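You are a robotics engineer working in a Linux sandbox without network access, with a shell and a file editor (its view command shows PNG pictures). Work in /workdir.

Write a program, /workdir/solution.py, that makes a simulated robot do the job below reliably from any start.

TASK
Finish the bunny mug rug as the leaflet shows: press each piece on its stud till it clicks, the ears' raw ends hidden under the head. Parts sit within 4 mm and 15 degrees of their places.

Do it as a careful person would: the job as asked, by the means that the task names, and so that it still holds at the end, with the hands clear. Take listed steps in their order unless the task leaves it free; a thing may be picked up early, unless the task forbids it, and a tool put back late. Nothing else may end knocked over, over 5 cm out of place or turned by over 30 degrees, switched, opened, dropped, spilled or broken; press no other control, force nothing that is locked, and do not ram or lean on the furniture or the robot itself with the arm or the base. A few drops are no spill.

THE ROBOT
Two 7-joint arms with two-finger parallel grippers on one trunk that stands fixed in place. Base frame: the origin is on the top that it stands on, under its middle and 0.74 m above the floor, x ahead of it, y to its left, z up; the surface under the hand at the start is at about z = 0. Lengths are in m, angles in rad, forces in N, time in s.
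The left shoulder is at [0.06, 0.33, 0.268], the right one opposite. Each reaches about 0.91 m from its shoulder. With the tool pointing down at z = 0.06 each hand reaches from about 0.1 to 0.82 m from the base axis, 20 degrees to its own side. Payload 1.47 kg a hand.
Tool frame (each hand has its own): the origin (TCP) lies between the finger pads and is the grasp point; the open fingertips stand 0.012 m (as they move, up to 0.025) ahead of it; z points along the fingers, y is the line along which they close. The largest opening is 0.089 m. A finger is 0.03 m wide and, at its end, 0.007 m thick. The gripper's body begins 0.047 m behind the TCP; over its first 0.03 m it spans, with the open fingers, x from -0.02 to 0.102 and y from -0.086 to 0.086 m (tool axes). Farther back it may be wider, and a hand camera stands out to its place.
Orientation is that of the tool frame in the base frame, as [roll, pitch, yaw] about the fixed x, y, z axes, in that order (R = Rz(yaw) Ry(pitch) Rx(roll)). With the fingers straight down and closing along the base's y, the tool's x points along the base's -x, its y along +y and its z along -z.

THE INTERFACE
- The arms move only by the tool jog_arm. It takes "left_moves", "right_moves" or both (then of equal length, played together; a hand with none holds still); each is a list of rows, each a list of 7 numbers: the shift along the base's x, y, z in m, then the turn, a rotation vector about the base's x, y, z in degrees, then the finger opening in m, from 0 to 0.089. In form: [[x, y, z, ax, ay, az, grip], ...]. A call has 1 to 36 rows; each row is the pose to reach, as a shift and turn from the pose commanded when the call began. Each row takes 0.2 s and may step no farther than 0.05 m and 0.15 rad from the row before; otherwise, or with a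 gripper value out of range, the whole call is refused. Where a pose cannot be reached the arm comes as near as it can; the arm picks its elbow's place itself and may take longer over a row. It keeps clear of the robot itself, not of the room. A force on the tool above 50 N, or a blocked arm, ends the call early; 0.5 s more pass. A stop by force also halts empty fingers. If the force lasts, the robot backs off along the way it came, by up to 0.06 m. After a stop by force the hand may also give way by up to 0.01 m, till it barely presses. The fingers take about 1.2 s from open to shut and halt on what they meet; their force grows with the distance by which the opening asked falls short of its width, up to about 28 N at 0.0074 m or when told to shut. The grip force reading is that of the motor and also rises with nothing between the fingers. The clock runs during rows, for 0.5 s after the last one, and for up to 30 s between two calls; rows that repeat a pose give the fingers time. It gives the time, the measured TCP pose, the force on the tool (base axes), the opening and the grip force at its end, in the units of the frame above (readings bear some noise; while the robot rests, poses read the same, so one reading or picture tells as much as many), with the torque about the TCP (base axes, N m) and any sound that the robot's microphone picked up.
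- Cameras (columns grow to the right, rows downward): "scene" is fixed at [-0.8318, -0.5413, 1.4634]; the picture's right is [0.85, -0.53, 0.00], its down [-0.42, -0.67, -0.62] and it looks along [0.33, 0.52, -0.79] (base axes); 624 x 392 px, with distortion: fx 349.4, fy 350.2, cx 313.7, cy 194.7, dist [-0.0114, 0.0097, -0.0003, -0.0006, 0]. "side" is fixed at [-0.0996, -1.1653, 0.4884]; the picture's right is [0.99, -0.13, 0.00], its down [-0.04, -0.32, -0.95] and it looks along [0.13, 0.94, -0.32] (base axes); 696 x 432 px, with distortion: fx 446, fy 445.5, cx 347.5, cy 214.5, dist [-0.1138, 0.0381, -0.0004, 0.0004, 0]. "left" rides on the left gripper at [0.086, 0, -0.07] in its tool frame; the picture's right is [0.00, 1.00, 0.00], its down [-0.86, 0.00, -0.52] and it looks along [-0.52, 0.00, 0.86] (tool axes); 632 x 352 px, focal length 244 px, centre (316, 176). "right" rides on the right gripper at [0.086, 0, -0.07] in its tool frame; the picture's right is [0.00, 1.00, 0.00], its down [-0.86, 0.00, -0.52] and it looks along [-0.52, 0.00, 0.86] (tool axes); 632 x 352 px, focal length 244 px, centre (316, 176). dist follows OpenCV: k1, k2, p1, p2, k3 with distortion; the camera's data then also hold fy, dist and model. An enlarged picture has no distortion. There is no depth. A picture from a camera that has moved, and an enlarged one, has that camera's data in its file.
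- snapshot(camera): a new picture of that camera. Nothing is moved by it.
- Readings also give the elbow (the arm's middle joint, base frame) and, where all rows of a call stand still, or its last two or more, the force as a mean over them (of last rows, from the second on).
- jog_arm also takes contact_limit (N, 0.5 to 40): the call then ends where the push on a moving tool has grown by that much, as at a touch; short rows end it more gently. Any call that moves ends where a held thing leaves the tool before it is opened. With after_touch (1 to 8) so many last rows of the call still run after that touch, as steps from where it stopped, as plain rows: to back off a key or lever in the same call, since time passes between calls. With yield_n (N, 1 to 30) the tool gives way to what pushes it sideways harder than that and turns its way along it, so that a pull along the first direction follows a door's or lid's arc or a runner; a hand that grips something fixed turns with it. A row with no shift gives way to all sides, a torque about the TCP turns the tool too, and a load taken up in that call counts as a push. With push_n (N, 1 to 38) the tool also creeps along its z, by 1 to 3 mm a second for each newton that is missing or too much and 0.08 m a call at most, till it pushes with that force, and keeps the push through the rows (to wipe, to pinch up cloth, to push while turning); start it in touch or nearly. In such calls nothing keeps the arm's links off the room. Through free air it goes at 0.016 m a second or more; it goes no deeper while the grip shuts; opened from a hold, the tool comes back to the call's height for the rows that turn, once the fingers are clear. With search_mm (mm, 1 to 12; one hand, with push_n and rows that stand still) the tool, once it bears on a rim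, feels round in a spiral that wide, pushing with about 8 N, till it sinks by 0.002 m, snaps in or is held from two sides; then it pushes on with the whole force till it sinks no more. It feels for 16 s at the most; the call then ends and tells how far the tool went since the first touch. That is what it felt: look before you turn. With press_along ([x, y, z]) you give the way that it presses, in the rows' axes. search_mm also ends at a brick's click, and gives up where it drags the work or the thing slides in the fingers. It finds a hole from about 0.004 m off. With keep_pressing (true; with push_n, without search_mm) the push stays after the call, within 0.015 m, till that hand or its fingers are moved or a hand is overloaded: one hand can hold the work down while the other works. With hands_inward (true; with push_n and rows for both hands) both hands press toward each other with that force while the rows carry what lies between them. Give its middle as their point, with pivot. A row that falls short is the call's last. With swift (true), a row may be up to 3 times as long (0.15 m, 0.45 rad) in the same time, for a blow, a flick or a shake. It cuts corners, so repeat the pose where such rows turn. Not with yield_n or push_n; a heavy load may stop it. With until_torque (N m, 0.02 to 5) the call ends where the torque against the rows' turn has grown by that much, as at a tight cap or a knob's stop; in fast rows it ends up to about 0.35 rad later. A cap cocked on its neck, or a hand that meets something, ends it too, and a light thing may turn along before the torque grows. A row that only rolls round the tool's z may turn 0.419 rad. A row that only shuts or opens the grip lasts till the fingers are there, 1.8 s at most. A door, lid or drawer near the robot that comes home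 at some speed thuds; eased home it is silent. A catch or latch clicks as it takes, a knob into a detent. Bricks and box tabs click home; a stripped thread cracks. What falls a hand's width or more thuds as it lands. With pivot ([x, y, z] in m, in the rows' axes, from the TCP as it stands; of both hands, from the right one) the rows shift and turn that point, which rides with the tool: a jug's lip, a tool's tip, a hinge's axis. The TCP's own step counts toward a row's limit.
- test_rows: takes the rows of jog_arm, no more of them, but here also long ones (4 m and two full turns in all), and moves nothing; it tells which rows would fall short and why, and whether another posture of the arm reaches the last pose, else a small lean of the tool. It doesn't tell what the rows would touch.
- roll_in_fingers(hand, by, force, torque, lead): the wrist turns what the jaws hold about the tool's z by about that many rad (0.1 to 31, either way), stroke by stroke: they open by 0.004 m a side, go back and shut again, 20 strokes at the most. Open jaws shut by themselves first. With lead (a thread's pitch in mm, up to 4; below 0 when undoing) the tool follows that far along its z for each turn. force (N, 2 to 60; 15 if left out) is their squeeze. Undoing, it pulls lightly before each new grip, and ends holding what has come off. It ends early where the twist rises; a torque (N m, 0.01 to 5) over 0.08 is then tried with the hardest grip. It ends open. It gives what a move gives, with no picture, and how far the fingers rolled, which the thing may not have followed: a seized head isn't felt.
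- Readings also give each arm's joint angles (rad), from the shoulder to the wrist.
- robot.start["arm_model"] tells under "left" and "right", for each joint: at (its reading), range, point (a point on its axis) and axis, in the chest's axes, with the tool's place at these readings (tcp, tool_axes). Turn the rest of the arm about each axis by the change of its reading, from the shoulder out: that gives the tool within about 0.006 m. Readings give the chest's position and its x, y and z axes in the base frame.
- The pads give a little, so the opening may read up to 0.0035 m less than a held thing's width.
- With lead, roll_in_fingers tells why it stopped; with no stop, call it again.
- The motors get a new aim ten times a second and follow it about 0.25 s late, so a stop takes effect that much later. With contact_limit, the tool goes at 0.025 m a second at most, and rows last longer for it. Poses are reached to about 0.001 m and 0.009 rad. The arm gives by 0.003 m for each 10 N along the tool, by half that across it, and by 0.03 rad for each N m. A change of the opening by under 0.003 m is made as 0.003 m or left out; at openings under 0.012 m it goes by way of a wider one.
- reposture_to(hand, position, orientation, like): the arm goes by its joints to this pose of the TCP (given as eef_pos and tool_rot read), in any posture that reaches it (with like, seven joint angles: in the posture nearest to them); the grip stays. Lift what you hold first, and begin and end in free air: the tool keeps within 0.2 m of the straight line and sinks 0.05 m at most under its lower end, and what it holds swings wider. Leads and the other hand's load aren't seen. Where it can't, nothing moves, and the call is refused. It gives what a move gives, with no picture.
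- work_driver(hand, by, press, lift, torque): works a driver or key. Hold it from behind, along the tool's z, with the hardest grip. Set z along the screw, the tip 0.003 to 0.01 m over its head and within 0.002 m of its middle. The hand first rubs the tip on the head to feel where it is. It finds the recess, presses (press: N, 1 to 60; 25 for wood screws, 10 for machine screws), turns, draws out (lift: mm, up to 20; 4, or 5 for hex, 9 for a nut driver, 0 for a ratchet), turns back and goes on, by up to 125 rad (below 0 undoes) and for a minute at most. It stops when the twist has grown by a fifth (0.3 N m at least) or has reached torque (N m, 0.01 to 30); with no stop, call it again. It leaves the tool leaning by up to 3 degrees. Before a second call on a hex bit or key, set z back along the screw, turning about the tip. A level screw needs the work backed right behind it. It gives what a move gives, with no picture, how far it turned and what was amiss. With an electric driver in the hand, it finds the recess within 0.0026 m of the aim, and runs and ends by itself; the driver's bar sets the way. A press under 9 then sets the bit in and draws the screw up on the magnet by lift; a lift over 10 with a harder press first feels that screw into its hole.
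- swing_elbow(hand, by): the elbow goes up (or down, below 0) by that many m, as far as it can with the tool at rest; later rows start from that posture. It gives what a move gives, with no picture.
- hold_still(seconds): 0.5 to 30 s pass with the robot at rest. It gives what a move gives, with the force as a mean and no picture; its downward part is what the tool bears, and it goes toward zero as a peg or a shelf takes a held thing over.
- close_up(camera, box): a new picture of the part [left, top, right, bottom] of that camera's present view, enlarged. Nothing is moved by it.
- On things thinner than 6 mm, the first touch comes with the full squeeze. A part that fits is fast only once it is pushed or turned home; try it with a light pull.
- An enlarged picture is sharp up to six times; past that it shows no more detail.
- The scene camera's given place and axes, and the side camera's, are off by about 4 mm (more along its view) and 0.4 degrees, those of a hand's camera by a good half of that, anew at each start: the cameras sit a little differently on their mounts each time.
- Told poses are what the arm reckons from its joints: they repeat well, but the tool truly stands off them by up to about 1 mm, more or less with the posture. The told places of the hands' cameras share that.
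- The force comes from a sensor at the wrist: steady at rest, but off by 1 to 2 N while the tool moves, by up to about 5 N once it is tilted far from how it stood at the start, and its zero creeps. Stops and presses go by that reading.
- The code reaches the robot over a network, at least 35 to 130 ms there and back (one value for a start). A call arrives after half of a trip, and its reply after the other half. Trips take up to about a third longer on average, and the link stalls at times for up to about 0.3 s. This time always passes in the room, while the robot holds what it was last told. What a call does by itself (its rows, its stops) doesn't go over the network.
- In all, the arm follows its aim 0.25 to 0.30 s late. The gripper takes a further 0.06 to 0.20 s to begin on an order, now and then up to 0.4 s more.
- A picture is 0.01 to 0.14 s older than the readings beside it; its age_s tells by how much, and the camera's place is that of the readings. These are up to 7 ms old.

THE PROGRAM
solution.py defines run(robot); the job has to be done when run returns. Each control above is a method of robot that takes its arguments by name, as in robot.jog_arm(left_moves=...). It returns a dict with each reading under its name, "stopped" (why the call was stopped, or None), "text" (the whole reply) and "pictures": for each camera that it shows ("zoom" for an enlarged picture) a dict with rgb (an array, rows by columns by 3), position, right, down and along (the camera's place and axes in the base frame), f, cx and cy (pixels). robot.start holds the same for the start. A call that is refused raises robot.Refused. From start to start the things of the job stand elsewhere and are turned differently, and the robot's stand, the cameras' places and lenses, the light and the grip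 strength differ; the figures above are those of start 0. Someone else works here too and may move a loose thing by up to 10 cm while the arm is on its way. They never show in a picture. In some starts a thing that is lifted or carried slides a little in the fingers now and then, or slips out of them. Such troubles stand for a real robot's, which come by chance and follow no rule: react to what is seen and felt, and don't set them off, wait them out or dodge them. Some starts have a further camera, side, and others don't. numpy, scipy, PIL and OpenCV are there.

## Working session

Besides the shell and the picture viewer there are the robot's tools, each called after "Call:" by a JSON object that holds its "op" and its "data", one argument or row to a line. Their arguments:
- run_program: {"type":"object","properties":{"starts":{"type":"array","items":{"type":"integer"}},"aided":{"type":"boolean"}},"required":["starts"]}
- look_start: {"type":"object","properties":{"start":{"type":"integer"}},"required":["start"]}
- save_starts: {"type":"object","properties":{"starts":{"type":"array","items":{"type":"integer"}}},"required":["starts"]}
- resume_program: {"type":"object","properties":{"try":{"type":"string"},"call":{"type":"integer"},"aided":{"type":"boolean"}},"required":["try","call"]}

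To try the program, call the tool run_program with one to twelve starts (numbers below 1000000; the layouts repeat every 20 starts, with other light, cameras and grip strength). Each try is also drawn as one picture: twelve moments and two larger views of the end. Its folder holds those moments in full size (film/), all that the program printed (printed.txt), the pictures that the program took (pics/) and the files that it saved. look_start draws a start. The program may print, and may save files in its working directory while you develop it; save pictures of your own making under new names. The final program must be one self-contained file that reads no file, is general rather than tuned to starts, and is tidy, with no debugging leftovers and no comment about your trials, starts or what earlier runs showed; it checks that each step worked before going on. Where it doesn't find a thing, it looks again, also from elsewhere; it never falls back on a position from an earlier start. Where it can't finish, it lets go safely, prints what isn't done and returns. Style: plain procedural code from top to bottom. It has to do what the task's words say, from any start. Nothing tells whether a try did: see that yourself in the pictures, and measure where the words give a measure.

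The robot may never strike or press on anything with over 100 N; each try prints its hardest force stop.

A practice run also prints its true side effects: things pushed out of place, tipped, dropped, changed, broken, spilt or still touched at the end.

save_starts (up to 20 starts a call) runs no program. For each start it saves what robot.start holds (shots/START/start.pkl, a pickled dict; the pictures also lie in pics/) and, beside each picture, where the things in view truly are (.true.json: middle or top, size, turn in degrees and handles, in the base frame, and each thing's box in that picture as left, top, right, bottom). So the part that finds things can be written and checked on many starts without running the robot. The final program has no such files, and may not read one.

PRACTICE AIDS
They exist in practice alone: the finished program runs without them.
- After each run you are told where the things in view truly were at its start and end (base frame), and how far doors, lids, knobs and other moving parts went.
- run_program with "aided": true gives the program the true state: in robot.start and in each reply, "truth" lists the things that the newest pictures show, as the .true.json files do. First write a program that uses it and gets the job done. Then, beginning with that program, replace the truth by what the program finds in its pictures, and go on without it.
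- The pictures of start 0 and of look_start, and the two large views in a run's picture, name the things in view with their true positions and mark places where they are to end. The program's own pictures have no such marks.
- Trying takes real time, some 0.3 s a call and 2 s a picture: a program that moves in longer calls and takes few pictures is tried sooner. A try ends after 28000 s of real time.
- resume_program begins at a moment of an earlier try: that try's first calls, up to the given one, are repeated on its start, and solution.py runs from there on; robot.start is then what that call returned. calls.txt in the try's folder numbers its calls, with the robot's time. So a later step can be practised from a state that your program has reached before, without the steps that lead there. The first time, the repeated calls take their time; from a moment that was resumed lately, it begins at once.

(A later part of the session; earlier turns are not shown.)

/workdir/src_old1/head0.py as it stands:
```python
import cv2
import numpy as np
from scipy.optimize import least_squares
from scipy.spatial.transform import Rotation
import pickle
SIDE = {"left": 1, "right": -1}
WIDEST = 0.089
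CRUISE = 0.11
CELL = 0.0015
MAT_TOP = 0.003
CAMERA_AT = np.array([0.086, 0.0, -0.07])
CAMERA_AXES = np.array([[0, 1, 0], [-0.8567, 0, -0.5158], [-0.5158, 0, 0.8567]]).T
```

```bash
cd /workdir && wc -l src/*.py && cat src/head0.py src/motion.py src/shapes.py
```

```text
  165 src/find.py
   17 src/head0.py
  119 src/motion.py
  123 src/plan.py
   67 src/shapes.py
  148 src/vision.py
  219 src/work.py
  858 total
from itertools import product

import cv2
import numpy as np
from scipy.optimize import least_squares
from scipy.spatial.transform import Rotation

SIDE = {"left": 1, "right": -1}
WIDEST = 0.089
CRUISE, HOVER, CARRY = 0.11, 0.09, 0.075
SQUEEZE = 0.010
TRIES = 12
MAT_TOP = 0.003
CELL = 0.0015
FIELD = np.array([0.06, -0.76]), np.array([0.62, 1.42])
CAMERA_AT = np.array([0.086, 0.0, -0.07])
CAMERA_AXES = np.array([[0, 1, 0], [-0.8567, 0, -0.5158], [-0.5158, 0, 0.8567]]).T
# ---------------------------------------------------------------- moving the arms

def wrap(angle):
    return (angle + np.pi) % (2 * np.pi) - np.pi


def heading(angle):
    return np.array([np.cos(angle), np.sin(angle), 0.0])


def at_height(point, z):
    return np.array([point[0], point[1], z])


def upright(yaw, lean=0.0):
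    """Fingers down, the hand camera looking along yaw; lean turns its view toward the vertical."""
    return Rotation.from_euler("yz", [lean + np.pi, yaw]).as_matrix()


def yaw_and_lean(axes):
    yaw = np.arctan2(-axes[0, 1], axes[1, 1])
    return yaw, np.arctan2(-axes[:, 2] @ heading(yaw), -axes[2, 2])


def tool(job, hand):
    reading = job["reading"]
    return np.array(reading[hand + "_eef_pos"]), Rotation.from_euler("xyz", reading[hand + "_tool_rot"]).as_matrix()


def posture(job, hand, position, yaw):
    """The distance and bearing of a tool pose from the arm's foot, and the turn of the wrist that it takes."""
    offset = position[:2] - job["foot"][hand]
    bearing = np.arctan2(offset[1], offset[0])
    return np.hypot(*offset), bearing, wrap(yaw - bearing - np.pi)


def tip_reach(opening):
    """How far the fingertips stand ahead of the TCP."""
    return np.sqrt(0.055 ** 2 - (opening / 2 - 0.009) ** 2) - 0.0297


def shift_to(job, hand, position, axes):
    here, now = tool(job, hand)
    return np.append(position - here, Rotation.from_matrix(axes @ now.T).as_rotvec(degrees=True))


def jog(job, hand, shifts, **options):
    """Plays shifts as rows and counts the clicks that are heard; tells why it was stopped, if it was."""
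    rows = [[*map(float, shift), job["grip"][hand]] for shift in shifts]
    job["reading"] = job["robot"].jog_arm(**{hand + "_moves": rows}, **options)
    job["clicks"] += any("heard" in line and "snap" in line for line in job["reading"]["text"].splitlines())
    return job["reading"]["stopped"]


def set_grip(job, hand, opening):
    job["grip"][hand] = float(np.clip(opening, 0.0, WIDEST))
    jog(job, hand, np.zeros((3, 6)))


def line(job, hand, start, end, step=0.035):
    """Poses on a straight line, the wrist turning the way that its last joint allows."""
    ends = []
    for point, axes in (start, end):
        yaw, lean = yaw_and_lean(axes)
        _, bearing, wrist = posture(job, hand, point, yaw)
        ends.append(np.array([*point, bearing + wrist + np.pi, lean]))
    change = ends[1] - ends[0]
    count = int(np.ceil(max(np.linalg.norm(change[:3]) / step, np.linalg.norm(change[3:]) / 0.13, 1)))
    return [(between[:3], upright(*between[3:])) for between in np.linspace(*ends, count + 1)[1:]]


def move(job, hand, *stops, step=0.035, **options):
    """Goes straight from stop to stop; tells whether the hand got to the last."""
    stops = [tool(job, hand), *stops]
    poses = [pose for start, end in zip(stops, stops[1:]) for pose in line(job, hand, start, end, step)] + stops[-1:]
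    for first in range(0, len(poses), 36):
        if jog(job, hand, [shift_to(job, hand, *pose) for pose in poses[first:first + 36]], **options):
            return False
    left = shift_to(job, hand, *stops[-1])
    return np.linalg.norm(left[:3]) < 0.004 and np.linalg.norm(left[3:]) < 2


def raise_elbow(job, hand):
    """The elbow sinks as the hand moves about, and the wrist then runs out of travel."""
    if abs(job["reading"][hand + "_joint angles"][2]) > 0.35:
        try:
            job["reading"] = job["robot"].swing_elbow(hand=hand, by=0.3)
        except job["robot"].Refused:
            pass


def travel(job, hand, position, axes, height=CRUISE):
    """A long move by way of the lane between the arms' feet and the leaflet, where the hand has room to turn."""
    for _ in range(2):
        here, now = tool(job, hand)
        enter, leave = (np.array([np.clip(point[0], 0.30, job["leaflet"] - 0.11), point[1], max(point[2], height)]) for point in (here, position))
        move(job, hand, (at_height(here, enter[2]), now), (enter, now), (leave, axes))
        raise_elbow(job, hand)
        if move(job, hand, (at_height(position, leave[2]), axes), (position, axes)):
            return True
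    return False


def park(job, hand):
    """Swings an arm out to its own side, clear of the work and of the other arm."""
    spot = np.append(job["foot"][hand], 0.25) + 0.42 * heading(SIDE[hand] * 1.5)
    if np.linalg.norm(tool(job, hand)[0] - spot) > 0.03:
        travel(job, hand, np.array([0.3, SIDE[hand] * 0.58, 0.25]), upright(np.pi + SIDE[hand] * 0.8))
        move(job, hand, (spot, upright(np.pi + SIDE[hand] * 1.5)))


def call_up(job, hand):
    """Makes this the working arm: parks the other and brings this one to the lane."""
    park(job, "left" if hand == "right" else "right")
    job["hand"] = hand
    if abs(tool(job, hand)[0][1]) > 0.7:
        move(job, hand, (np.array([0.3, SIDE[hand] * 0.58, 0.25]), upright(np.pi + SIDE[hand] * 0.8)))


# ---------------------------------------------------------------- what the things look like
# Drawings are in mm, x toward the top of the leaflet's pictures and y toward their left.

def mirrored(half):
    """A whole outline from its left half, given from top to bottom."""
    half = np.array(half, float)
    return np.vstack([half, half[::-1] * [1, -1]])


def oval(x, y, length, width=None, power=2.0):
    turn = np.linspace(0, 2 * np.pi, 48, endpoint=False)
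    unit = np.stack([np.cos(turn), np.sin(turn)], 1)
    return [x, y] + np.sign(unit) * np.abs(unit) ** (2 / power) * [length / 2, (width or length) / 2]


def box(x0, x1, y0, y1):
    return np.array([(x1, y0), (x1, y1), (x0, y1), (x0, y0)], float)


# An edge's profile is a list of (height, inset); a mark is (colour, height, outline).
PADDED = [(0.0, 0.7), (2.0, 0.0), (8.4, 0.0), (10.4, 0.8)]
DOMED = [(0.0, 0.4), (1.0, 0.0), (7.5, 0.0), (8.9, 1.1), (10.2, 3.0)]
SHAPES = {
    "ear": dict(colour="pink", border=3, fill="floral", profile=PADDED, socket=-49.0, outline=mirrored(
        [(60.3, 0.75), (51.6, 6.8), (43, 10.4), (33.7, 13.8), (17.6, 17.3), (8.9, 18.7), (-7.2, 19.5), (-16.5, 19.1), (-33.8, 17.8),
         (-51.2, 14.6), (-60.2, 12.5)]),
        marks=[("white", 10.4, mirrored([(-51.85, 0.01), (-53.85, 3.35), (-51.85, 6.7), (-53.85, 10.1), (-51.85, 13.4), (-59.5, 11.9)]))]),
    "head": dict(colour="cream", soft=True, profile=PADDED, socket=0.0, outline=oval(0, 0, 59.2, 89.2, 2.3),
                 marks=[("blush", 10.4, oval(-9.0, y, 12)) for y in (-26.7, 26.7)]
                 + [("steel", 10.9, oval(x, y, 11.2)) for x, y in ((7.85, 18.85), (7.85, -18.85), (-7.05, 0))]),
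    "paw": dict(colour="cream", soft=True, profile=PADDED, socket=0.0, outline=oval(0, 0, 33.7, 29.8, 2.18),
                marks=[("pink", 10.4, oval(-3.95, 0, 11.95))] + [("pink", 10.4, oval(x, y, 5.55)) for x, y in ((8.95, 0), (5.15, 8.03), (5.15, -8.03))]),
    "carrot": dict(colour="orange", soft=True, profile=PADDED, socket=4.5, outline=mirrored(
        [(36.2, 1.9), (34.0, 7.0), (26.7, 11.6), (17.0, 12.4), (5.2, 11.4), (-10.2, 9.0), (-26.8, 4.9), (-36.0, 1.2)]),
        marks=[("green", 10.4, mirrored([(35.6, 1.9), (33.6, 6.6), (26.7, 11.0), (20.9, 11.2), (17.8, 7.95), (21.5, 4.0), (17.8, 0.01)]))]),
    "bow": dict(colour="blue", symmetry=2, profile=PADDED, socket=0.0, outline=mirrored(
        [(7.8, 0.01), (10.5, 10.5), (11.5, 16.5), (10.9, 19.8), (8.1, 22.8), (5.0, 23.7), (-5.0, 23.7), (-8.1, 22.8), (-10.9, 19.8),
         (-11.5, 16.5), (-10.5, 10.5), (-7.8, 0.01)]),
        marks=[("navy", 10.4, oval(0, 0, 15, 10.1, 8))]),
    "eye": dict(colour="black", symmetry=12, profile=DOMED, socket=0.0, outline=oval(0, 0, 13.5), marks=[]),
    "nose": dict(colour="red", symmetry=12, profile=DOMED, socket=0.0, outline=oval(0, 0, 15.5), marks=[]),
    "rug": dict(colour="pink", border=8, profile=[(0, 0), (5, 0), (6.1, 0.4)], socket=0.0, outline=box(-100, 100, -135, 135),
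                marks=[("tan", 6.1, box(-91.4, 91.4, -35, 126.4)), ("cream", 16.4, oval(-31.8, 61.9, 38))]
                + [("steel", 6.5, oval(x, y, 11.6)) for x, y in ((4.1, 82.8), (4.1, 41), (34.9, -11.9), (-75.6, 107.7), (-75.6, 16.1), (-75.6, 61.9))]
                + [("steel", 17.4, oval(-27.8, 61.9, 11.6))]),
}
# A colour is its three tones, then how far its hues and its brightness may stray.
COLOURS = dict(mat=(-0.54, -0.03, 1.34, 0.2, 0.2), table=(0.03, -0.07, 1.53, 0.1, 0.15), pink=(0.42, 0.09, 1.47, 0.16, 0.12), blush=(0.26, -0.04, 1.53, 0.07, 0.12),
               cream=(0.07, -0.15, 1.56, 0.07, 0.1), white=(0.01, -0.02, 1.58, 0.1, 0.1), steel=(0.02, -0.04, 1.52, 0.09, 0.15),
               tan=(0.21, -0.39, 1.47, 0.1, 0.12), floral=(0.18, -0.35, 1.37, 0.25, 0.12), orange=(0.62, -0.75, 1.41, 0.2, 0.15),
               green=(-0.42, -0.58, 1.37, 0.2, 0.15), blue=(-0.19, 0.19, 1.48, 0.12, 0.12), navy=(-0.31, 0.38, 1.38, 0.15, 0.12),
               red=(0.7, 0.18, 1.42, 0.2, 0.15), black=(0.01, -0.02, 1.16, 0.15, 0.12))

# The leaflet's steps. A stud is given on the drawing of what bears it. The fingers take a piece at grip, turned by turn or half a
# turn more, their tips lift above its underside, where they have room beside the pieces that are there before it.
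# They press it at press from its socket, spread that far.
STEP = dict(on="rug", grip=(0, 0), turn=0.0, lift=0.0025, dip=0.0, press=0.0, spread=0.0)
STEPS = [dict(STEP, name="left ear", kind="ear", stud=(4.1, 82.8, 6.1), grip=(6, 0), lift=0.004, dip=0.14, press=2.0),
         dict(STEP, name="right ear", kind="ear", stud=(4.1, 41.0, 6.1), grip=(6, 0), lift=0.004, dip=0.14, press=2.0),
         dict(STEP, name="head", kind="head", stud=(-27.8, 61.9, 16.4), turn=np.pi / 2, spread=0.03),
         dict(STEP, name="nose", kind="nose", on="head", stud=(-7.05, 0, 10.4), grip=(-7, 0), press=-5.0),
         dict(STEP, name="left eye", kind="eye", on="head", stud=(7.85, 18.85, 10.4), grip=(0, 7), turn=np.pi / 2),
         dict(STEP, name="right eye", kind="eye", on="head", stud=(7.85, -18.85, 10.4), grip=(0, -7), turn=np.pi / 2),
         dict(STEP, name="left paw", kind="paw", stud=(-75.6, 107.7, 6.1), grip=(-3, 0)),
         dict(STEP, name="right paw", kind="paw", stud=(-75.6, 16.1, 6.1), grip=(-3, 0)),
         dict(STEP, name="carrot", kind="carrot", stud=(34.9, -11.9, 6.1), grip=(12, 0)),
         dict(STEP, name="bow", kind="bow", stud=(-75.6, 61.9, 6.1), grip=(-3, 0), lift=0.006, press=-4.0)]
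```

```bash
cd /workdir && cat src/vision.py src/find.py
```

```text
# ---------------------------------------------------------------- seeing

def tones(rgb):
    """Two measures of hue that shade doesn't change, and a weak one of brightness."""
    red, green, blue = np.moveaxis(np.log(np.asarray(rgb, np.float32) + 8), -1, 0)
    return np.stack([red - green, blue - green, 0.1 * (red + green + blue)], -1)


def prepared(picture):
    axes = Rotation.from_matrix(np.array([picture["right"], picture["down"], picture["along"]]).T).as_matrix()
    return dict(tones=tones(cv2.GaussianBlur(picture["rgb"].astype(np.float32), (0, 0), 0.7)), eye=np.array(picture["position"]), axes=axes,
                f=picture["f"], centre=np.array([picture["cx"], picture["cy"]]) - 0.5)


def remounted(view, mount):
    """The view with its camera shifted and turned on its mount."""
    return dict(view, eye=view["eye"] + view["axes"] @ mount[:3], axes=view["axes"] @ Rotation.from_rotvec(mount[3:]).as_matrix())


def project(view, points):
    local = (points - view["eye"]) @ view["axes"]
    return view["centre"] + view["f"] * local[..., :2] / np.maximum(local[..., 2:], 1e-3)


def sample(image, pixels):
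    """The image at these pixels, NaN outside it."""
    pixels = pixels.astype(np.float32)
    return cv2.remap(image, pixels[..., 0], pixels[..., 1], cv2.INTER_LINEAR, borderValue=(np.nan,) * 3)


def look(job, hand, aim=None, span=None):
    """A view from a hand's camera; given an aim, an enlargement that is span high there."""
    if aim is None:
        reply = job["robot"].snapshot(camera=hand)
    else:
        here, axes = tool(job, hand)
        lens = job["robot"].start["pictures"][hand]
        whole = np.array(lens["rgb"].shape[1::-1])
        local = ((aim - here) @ axes - CAMERA_AT) @ CAMERA_AXES
        size = whole / np.clip(whole[1] / lens["f"] * local[2] / span, 1, 6)
        corner = np.clip(whole / 2 + lens["f"] * local[:2] / local[2] - size / 2, 0, whole - size)
        reply = job["robot"].close_up(camera=hand, box=[int(value) for value in (*corner, *(corner + size))])
    job["reading"] = {**job["reading"], **reply}
    view = remounted(prepared(reply["pictures"][hand if aim is None else "zoom"]), job["mount"].get(hand, np.zeros(6)))
    return dict(view, fingers=finger_mask(view, *tool(job, hand), job["reading"][hand + "_width"]))


def finger_mask(view, here, axes, opening):
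    mask = np.zeros(view["tones"].shape[:2], np.float32)
    for side in (-1, 1):
        finger = np.array([(x, side * (opening / 2 + out), tip_reach(opening) - back)
                           for x in (-0.016, 0.016) for out, back in ((0, 0), (0.008, 0), (0, 0.055), (0.04, 0.075))])
        cv2.fillConvexPoly(mask, cv2.convexHull(project(view, here + finger @ axes.T).astype(np.int32)), 1)
    return mask


def rim(outline, spacing):
    """Evenly spaced points round an outline and their outward normals."""
    closed = np.vstack([outline, outline[:1]])
    length = np.append(0, np.cumsum(np.linalg.norm(np.diff(closed, axis=0), axis=1)))
    count = max(int(length[-1] / spacing), 24)
    along = (np.arange(count) + 0.5) * length[-1] / count
    at = lambda s: np.stack([np.interp(s, length, closed[:, k], period=length[-1]) for k in (0, 1)], 1)
    tangent = at(along + 0.3) - at(along - 0.3)
    return at(along), tangent[:, ::-1] * [1, -1] / np.linalg.norm(tangent, axis=1)[:, None]


def placed(pose, points):
    """Points of a drawing (mm) in the base frame. A pose is x, y, z, yaw, pitch, roll and two stretches."""
    return pose[:3] + Rotation.from_euler("ZYX", pose[3:6]).apply(points * np.append(1 + pose[6:8], 1) / 1000)


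def edges(shape, pose, eye):
    """The silhouette and the marks' rims as seen from the eye: points, outward normals, and which rim each is on."""
    spacing = 0.8 + np.ptp(shape["outline"], axis=0).min() / 100
    flat, normal = rim(shape["outline"], spacing)
    sight = Rotation.from_euler("ZYX", pose[3:6]).inv().apply(eye - pose[:3]) * 1000 - np.pad(flat, ((0, 0), (0, 1)))
    height, inset = np.array(shape["profile"], float).T
    ring = np.argmin(inset + np.outer((sight[:, :2] * normal).sum(1) / sight[:, 2], height), axis=1)
    parts = [(np.column_stack([flat - normal * inset[ring, None], height[ring]]), normal)]
    for _, level, outline in shape["marks"]:
        flat, normal = rim(outline, spacing)
        parts.append((np.pad(flat, ((0, 0), (0, 1)), constant_values=level), normal))
    points, normals = (np.vstack(part) for part in zip(*parts))
    return points, np.pad(normals, ((0, 0), (0, 1))), np.repeat(np.arange(len(parts)), [len(part[0]) for part in parts])


def trace(view, shape, pose, reach):
    """Looks for each edge point within reach (mm) of where the pose puts it."""
    points, normals, rims = edges(shape, pose, view["eye"])
    world = placed(pose, points)
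    pixels = project(view, world)
    tangent = project(view, placed(pose, points + np.cross([0, 0, 0.1], normals))) - pixels
    across = tangent[:, ::-1] * [-1, 1] / np.maximum(np.linalg.norm(tangent, axis=1), 1e-9)[:, None]
    per_mm = view["f"] / np.maximum((world - view["eye"]) @ view["axes"][:, 2], 0.02) / 1000
    step = np.maximum(per_mm * reach / 12, 0.25)
    offsets = np.arange(-12, 13)
    half = np.maximum(per_mm * 0.2, 0.9)
    along = lambda shift: sample(view["tones"], pixels[:, None] + (np.outer(step, offsets) + shift[:, None])[..., None] * across[:, None])
    strength = np.linalg.norm(along(half) - along(-half), axis=-1)
    inner = along(-2.2 * half)
    seen = np.isfinite(strength).all(1) & np.isfinite(inner).all((1, 2)) & (sample(view["fingers"], pixels[None])[0] == 0)
    usual = np.array([COLOURS[colour][:3] for colour in [shape["colour"]] + [mark[0] for mark in shape["marks"]]])[rims, None]
    strength = np.nan_to_num(strength)
    score = np.nan_to_num(np.sqrt(strength) / (1 + (np.linalg.norm(inner - usual, axis=-1) / 0.25) ** 2))
    peaks = (strength >= np.roll(strength, 1, 1)) & (strength > np.roll(strength, -1, 1)) & (np.abs(offsets) < 12) & (strength > 0.04)
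    best = np.argmax(score * peaks * np.exp(-(offsets / 14) ** 2), axis=1)
    rows = np.arange(len(best))
    found = seen & peaks[rows, best]
    before, peak, after = (strength[rows, np.clip(best + k, 0, 24)] for k in (-1, 0, 1))
    offset = (offsets[best] + 0.5 * (before - after) / np.minimum(before - 2 * peak + after, -1e-6)) * step
    weight = np.clip(score[rows, best] / 0.4, 0, 1)
    return dict(points=points[found], pixels=(pixels + offset[:, None] * across)[found], across=(across / per_mm[:, None])[found],
                weight=weight[found], rims=rims[found], seen=np.bincount(rims[seen], minlength=rims[-1] + 1), normals=normals[found])


def misses(view, traced, pose):
    """How far (mm) the traced edge points lie outside the drawing."""
    return ((traced["pixels"] - project(view, placed(pose, traced["points"]))) * traced["across"]).sum(1)


def fit(views, shape, guess, doubt, reaches=(2.5, 1.5, 0.8, 0.6), mount_doubt=np.zeros(6)):
    """Lays a drawing on the edges in the views. doubt is the guess's error, 0 for what is known.

    Returns the pose, the share of each rim that matches, and the correction of the camera's mount."""
    start, spread = np.append(guess, np.zeros(6)), np.append(doubt, mount_doubt)
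    free = spread > 0
    units = np.zeros(free.sum())

    def unpack(units):
        values = start.copy()
        values[free] += units * spread[free]
        return values[:8], values[8:]

    def errors(units, traces, soft):
        pose, mount = unpack(units)
        miss = np.concatenate([misses(remounted(view, mount), traced, pose) for view, traced in zip(views, traces)])
        weight = np.concatenate([traced["weight"] for traced in traces])
        return np.append(weight * np.sign(miss) * np.sqrt(np.log1p((miss / soft) ** 2)) * soft / 0.5, units)

    for reach in reaches:
        pose, mount = unpack(units)
        traces = [trace(remounted(view, mount), shape, pose, reach) for view in views]
        units = least_squares(errors, units, args=(traces, reach / 3), max_nfev=12).x
    pose, mount = unpack(units)
    hits = sum(np.bincount(traced["rims"][np.abs(misses(remounted(view, mount), traced, pose)) < 0.4], minlength=len(traced["seen"]))
               for view, traced in zip(views, traces))
    return pose, hits / np.maximum(sum(traced["seen"] for traced in traces), 8), mount


# ---------------------------------------------------------------- finding things

def plan_view(views, frame, corner, size):
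    """The tones in the plane of a pose, each cell from the view that stands nearest to it."""
    cells = np.stack(np.meshgrid(*(np.arange(count) for count in np.ceil(size / CELL)), indexing="ij"), -1)
    level = placed(frame, np.pad(1000 * (corner + CELL * cells).reshape(-1, 2), ((0, 0), (0, 1)))).reshape(*cells.shape[:2], 3)
    plan, nearest = np.full(level.shape, np.nan, np.float32), np.full(level.shape[:2], np.inf)
    for view in views:
        pixels = project(view, level)
        mat = view["tones"][(view["tones"][..., 0] < -0.35) & (np.abs(view["tones"][..., 1]) < 0.25)]
        cast = np.median(mat, axis=0) - COLOURS["mat"][:3] if len(mat) > 20000 else 0.0
        distance = np.linalg.norm(level - view["eye"], axis=-1)
        better = (sample(cv2.dilate(view["fingers"], np.ones((13, 13))), pixels) == 0) & (distance < nearest)
        plan[better], nearest[better] = sample(view["tones"], pixels)[better] - cast, distance[better]
    return plan


def likeness(plan, colour):
    """How well each cell has that colour, from 0 to 1; a little for cells that are out of sight."""
    *usual, hue_spread, light_spread = COLOURS[colour]
    distance = np.linalg.norm((plan - usual) / [hue_spread, hue_spread, light_spread], axis=-1)
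    return np.nan_to_num(np.exp(-0.5 * distance ** 2), nan=0.25).astype(np.float32)


def stencils(shape):
    """A drawing as a mask of cells for each of its colours; under None, the ground round it."""
    half = int((np.linalg.norm(shape["outline"], axis=1).max() + 8) / (1000 * CELL))

    def filled(outline):
        corners = np.round(16 * (4 * (outline[:, ::-1] / (1000 * CELL) + half) + 1.5)).astype(np.int32)
        return cv2.fillPoly(np.zeros((8 * half + 4,) * 2, np.uint8), [corners], 1, shift=4)

    inside = filled(shape["outline"])
    depth = (cv2.distanceTransform(inside, cv2.DIST_L2, 5) - cv2.distanceTransform(1 - inside, cv2.DIST_L2, 5)) * 250 * CELL
    parts = {None: (depth < -3) & (depth > -7), shape["colour"]: (depth > 0) & (depth < shape.get("border", np.inf))}
    if "fill" in shape:
        parts[shape["fill"]] = depth > shape["border"]
    for colour, _, outline in shape["marks"]:
        mark = filled(outline) > 0
        parts = {other: part & ~mark for other, part in parts.items()}
        parts[colour] = parts.get(colour, False) | mark
    return {colour: cv2.resize(part.astype(np.float32), (2 * half + 1,) * 2, interpolation=cv2.INTER_AREA) for colour, part in parts.items()}


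def candidates(plan, corner, kind, count):
    """The places (x, y, yaw) at which a drawing's colours match the plan view best, each with its score."""
    shape = SHAPES[kind]
    parts = stencils(shape)
    maps = {colour: likeness(plan, colour) for colour in parts if colour}
    maps[None] = np.max([likeness(plan, colour) for colour in ("mat", "table", "tan")], axis=0)
    half = len(parts[None]) // 2
    best, best_yaw = np.zeros(plan.shape[:2]), np.zeros(plan.shape[:2])
    for yaw in np.linspace(0, 360, min(4 * (half // 2 + 3), 144) if shape["marks"] else 1, endpoint=False):
        score = np.ones(plan.shape[:2], np.float32)
        for colour, part in parts.items():
            turned = cv2.warpAffine(part, cv2.getRotationMatrix2D((half, half), yaw, 1), part.shape)
            score *= np.maximum(cv2.filter2D(maps[colour], -1, turned / turned.sum(), borderType=cv2.BORDER_CONSTANT), 0)
        best_yaw[score > best], best = yaw, np.maximum(best, score)
    found = []
    for _ in range(count):
        cell = np.unravel_index(np.argmax(best), best.shape)
        x, y, yaw = *(corner + CELL * np.array(cell)), np.radians(best_yaw[cell])
        found.append((best[cell] ** (1 / len(parts)), np.array([x, y, yaw])))
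        covered = [np.round((outline_of(kind, flat_pose(x, y, 0, yaw)) - corner)[:, ::-1] / CELL).astype(np.int32)]
        cv2.polylines(cv2.fillPoly(best, covered, 0), covered, True, 0, 12)
    return found


def locate(job, hand, kind, guess, doubt):
    """Takes a close look for a piece near where it is thought to be; gives its pose, or None."""
    shape = SHAPES[kind]
    span = np.ptp(shape["outline"], axis=0).max() / 1000 + 0.04
    view = look(job, hand, guess[:3] + [0, 0, 0.008], span)
    corner = np.full(2, -span / 2 - 0.01)
    (score, (x, y, yaw)), = candidates(plan_view([view], guess + 0.01 * np.eye(8)[2], corner, -2 * corner), corner, kind, 1)
    symmetry = shape.get("symmetry", 1)
    turn = wrap(yaw * symmetry) / symmetry
    pose, match, _ = fit([view], shape, np.array([*placed(guess, 1000 * np.array([x, y, 0])), guess[3] + turn, *guess[4:]]),
                         np.array([0.003, 0.003, doubt[0], 0.08 * bool(shape["marks"]), *doubt[1:]]), (3, 2, 1.2, 0.8, 0.6))
    return pose if score > 0.3 and match[0] > 0.5 else None


def outline_of(kind, pose):
    return placed(pose, np.pad(rim(SHAPES[kind]["outline"], 3)[0], ((0, 0), (0, 1))))[:, :2]


def depth_in(outline, point):
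    """How far a point lies inside an outline; below 0 outside it."""
    return cv2.pointPolygonTest((outline * 1000).astype(np.float32), (1000 * float(point[0]), 1000 * float(point[1])), True) / 1000


def top_of(kind, pose):
    return pose[2] + SHAPES[kind]["profile"][-1][0] / 1000


def flat_pose(x, y, z, yaw):
    return np.array([x, y, z, yaw, 0, 0, 0, 0], float)


def seat(job, step, base=None):
    """The pose that a step's piece is to have, on the base as it was seen or else as the rug's place implies."""
    if base is None:
        base = job["rug"] if step["on"] == "rug" else seat(job, next(other for other in STEPS if other["kind"] == step["on"]))
    return flat_pose(*placed(base, np.array(step["stud"]) - [SHAPES[step["kind"]]["socket"], 0, 0]), base[3])


def assembly(job):
    return [("rug", job["rug"])] + [(step["kind"], seat(job, step)) for step in job["done"]]


def lying_at(job, x, y, yaw):
    """The pose of a loose piece that lies there on the table, the mat or the work."""
    heights = [top_of(kind, pose) for kind, pose in assembly(job) if depth_in(outline_of(kind, pose), (x, y)) > 0]
    return flat_pose(x, y, max(heights + [MAT_TOP if depth_in(job["mat"], (x, y)) > 0 else 0.0]), yaw)


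def survey(job):
    """Looks the table over from above, from other places each time, and lists the mat, the rug and the loose pieces."""
    views, again = [], job["surveys"]
    job["surveys"] += 1
    for hand in sorted(SIDE, key=lambda hand: hand != job["hand"]):
        call_up(job, hand)
        job["grip"][hand] = WIDEST
        axes = upright(SIDE[hand] * (-1) ** again * np.pi / 2, 0.35)
        for y in SIDE[hand] * np.array([0.11, 0.33, 0.55]) - 0.05 + 0.05 * (again % 3 - 1) * bool(again):
            eye = np.array([0.36, y, 0.32]) + 0.03 * heading(yaw_and_lean(axes)[0])
            travel(job, hand, eye - axes @ CAMERA_AT, axes)
            views.append(look(job, hand, eye + 0.32 * axes @ CAMERA_AXES @ [0, -0.19, 1], 0.34))
    corner, size = FIELD
    mat = cv2.morphologyEx((likeness(plan_view(views, flat_pose(0, 0, MAT_TOP, 0), corner, size), "mat") > 0.4).astype(np.uint8), cv2.MORPH_OPEN, np.ones((7, 7)))
    if mat.sum() * CELL ** 2 < 0.05:
        return
    job["mat"] = corner + CELL * cv2.boxPoints(cv2.minAreaRect(np.argwhere(mat).astype(np.float32)))
    job["leaflet"] = job["mat"][:, 0].max() + 0.01
    plan = plan_view(views, flat_pose(0, 0, 0.012, 0), corner, size)
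    plan[int((job["leaflet"] + 0.03 - corner[0]) / CELL):] = np.nan
    (score, (x, y, yaw)), = candidates(plan, corner, "rug", 1)
    if score < 0.35:
        return
    job["rug"] = fit(views, SHAPES["rug"], flat_pose(x, y, MAT_TOP, yaw), np.array([0.005, 0.005, 0, 0.03, 0, 0, 0, 0]), (6, 4, 2))[0]
    job["loose"] = []
    for kind in {step["kind"] for step in STEPS if step not in job["done"]}:
        taken = [pose[:2] for other, pose in assembly(job) if other == kind]
        wanted = sum(step["kind"] == kind for step in STEPS) - len(taken)
        found = [place for score, place in candidates(plan, corner, kind, 6) if score > 0.4
                 and all(np.hypot(*(place[:2] - spot)) > 0.02 for spot in taken)]
        found.sort(key=lambda place: sum(other == kind and np.hypot(*(place[:2] - spot)) < 0.015 for other, spot in job["mistaken"]))
        job["loose"] += [dict(kind=kind, pose=lying_at(job, *place)) for place in found[:wanted]]
    job["known"] = True


def calibrate(job, hand):
    """Finds how a hand's camera sits on its mount, from four sides of the rug."""
    views, middle = [], at_height(job["rug"], 0.009)
    for yaw, lean in ((SIDE[hand] * np.pi / 2, 0.3), (np.pi, 0.0), (-SIDE[hand] * np.pi / 2, 0.3), (0.0, 0.0)):
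        axes = upright(yaw, lean)
        travel(job, hand, middle + [0, 0, 0.19] - (0.08 - 0.2 * lean) * heading(yaw) - axes @ CAMERA_AT, axes)
        views.append(look(job, hand, middle, 0.24))
    rug, match, mount = fit(views, SHAPES["rug"], job["rug"], np.array([0.005, 0.005, 0.0002, 0.02, 0, 0, 0, 0]),
                            (6, 3, 1.5, 0.8, 0.8), np.repeat([0.003, 0.005], 3))
    if match[0] > 0.55:
        job["rug"], job["mount"][hand] = rug, mount
    return hand in job["mount"]
```

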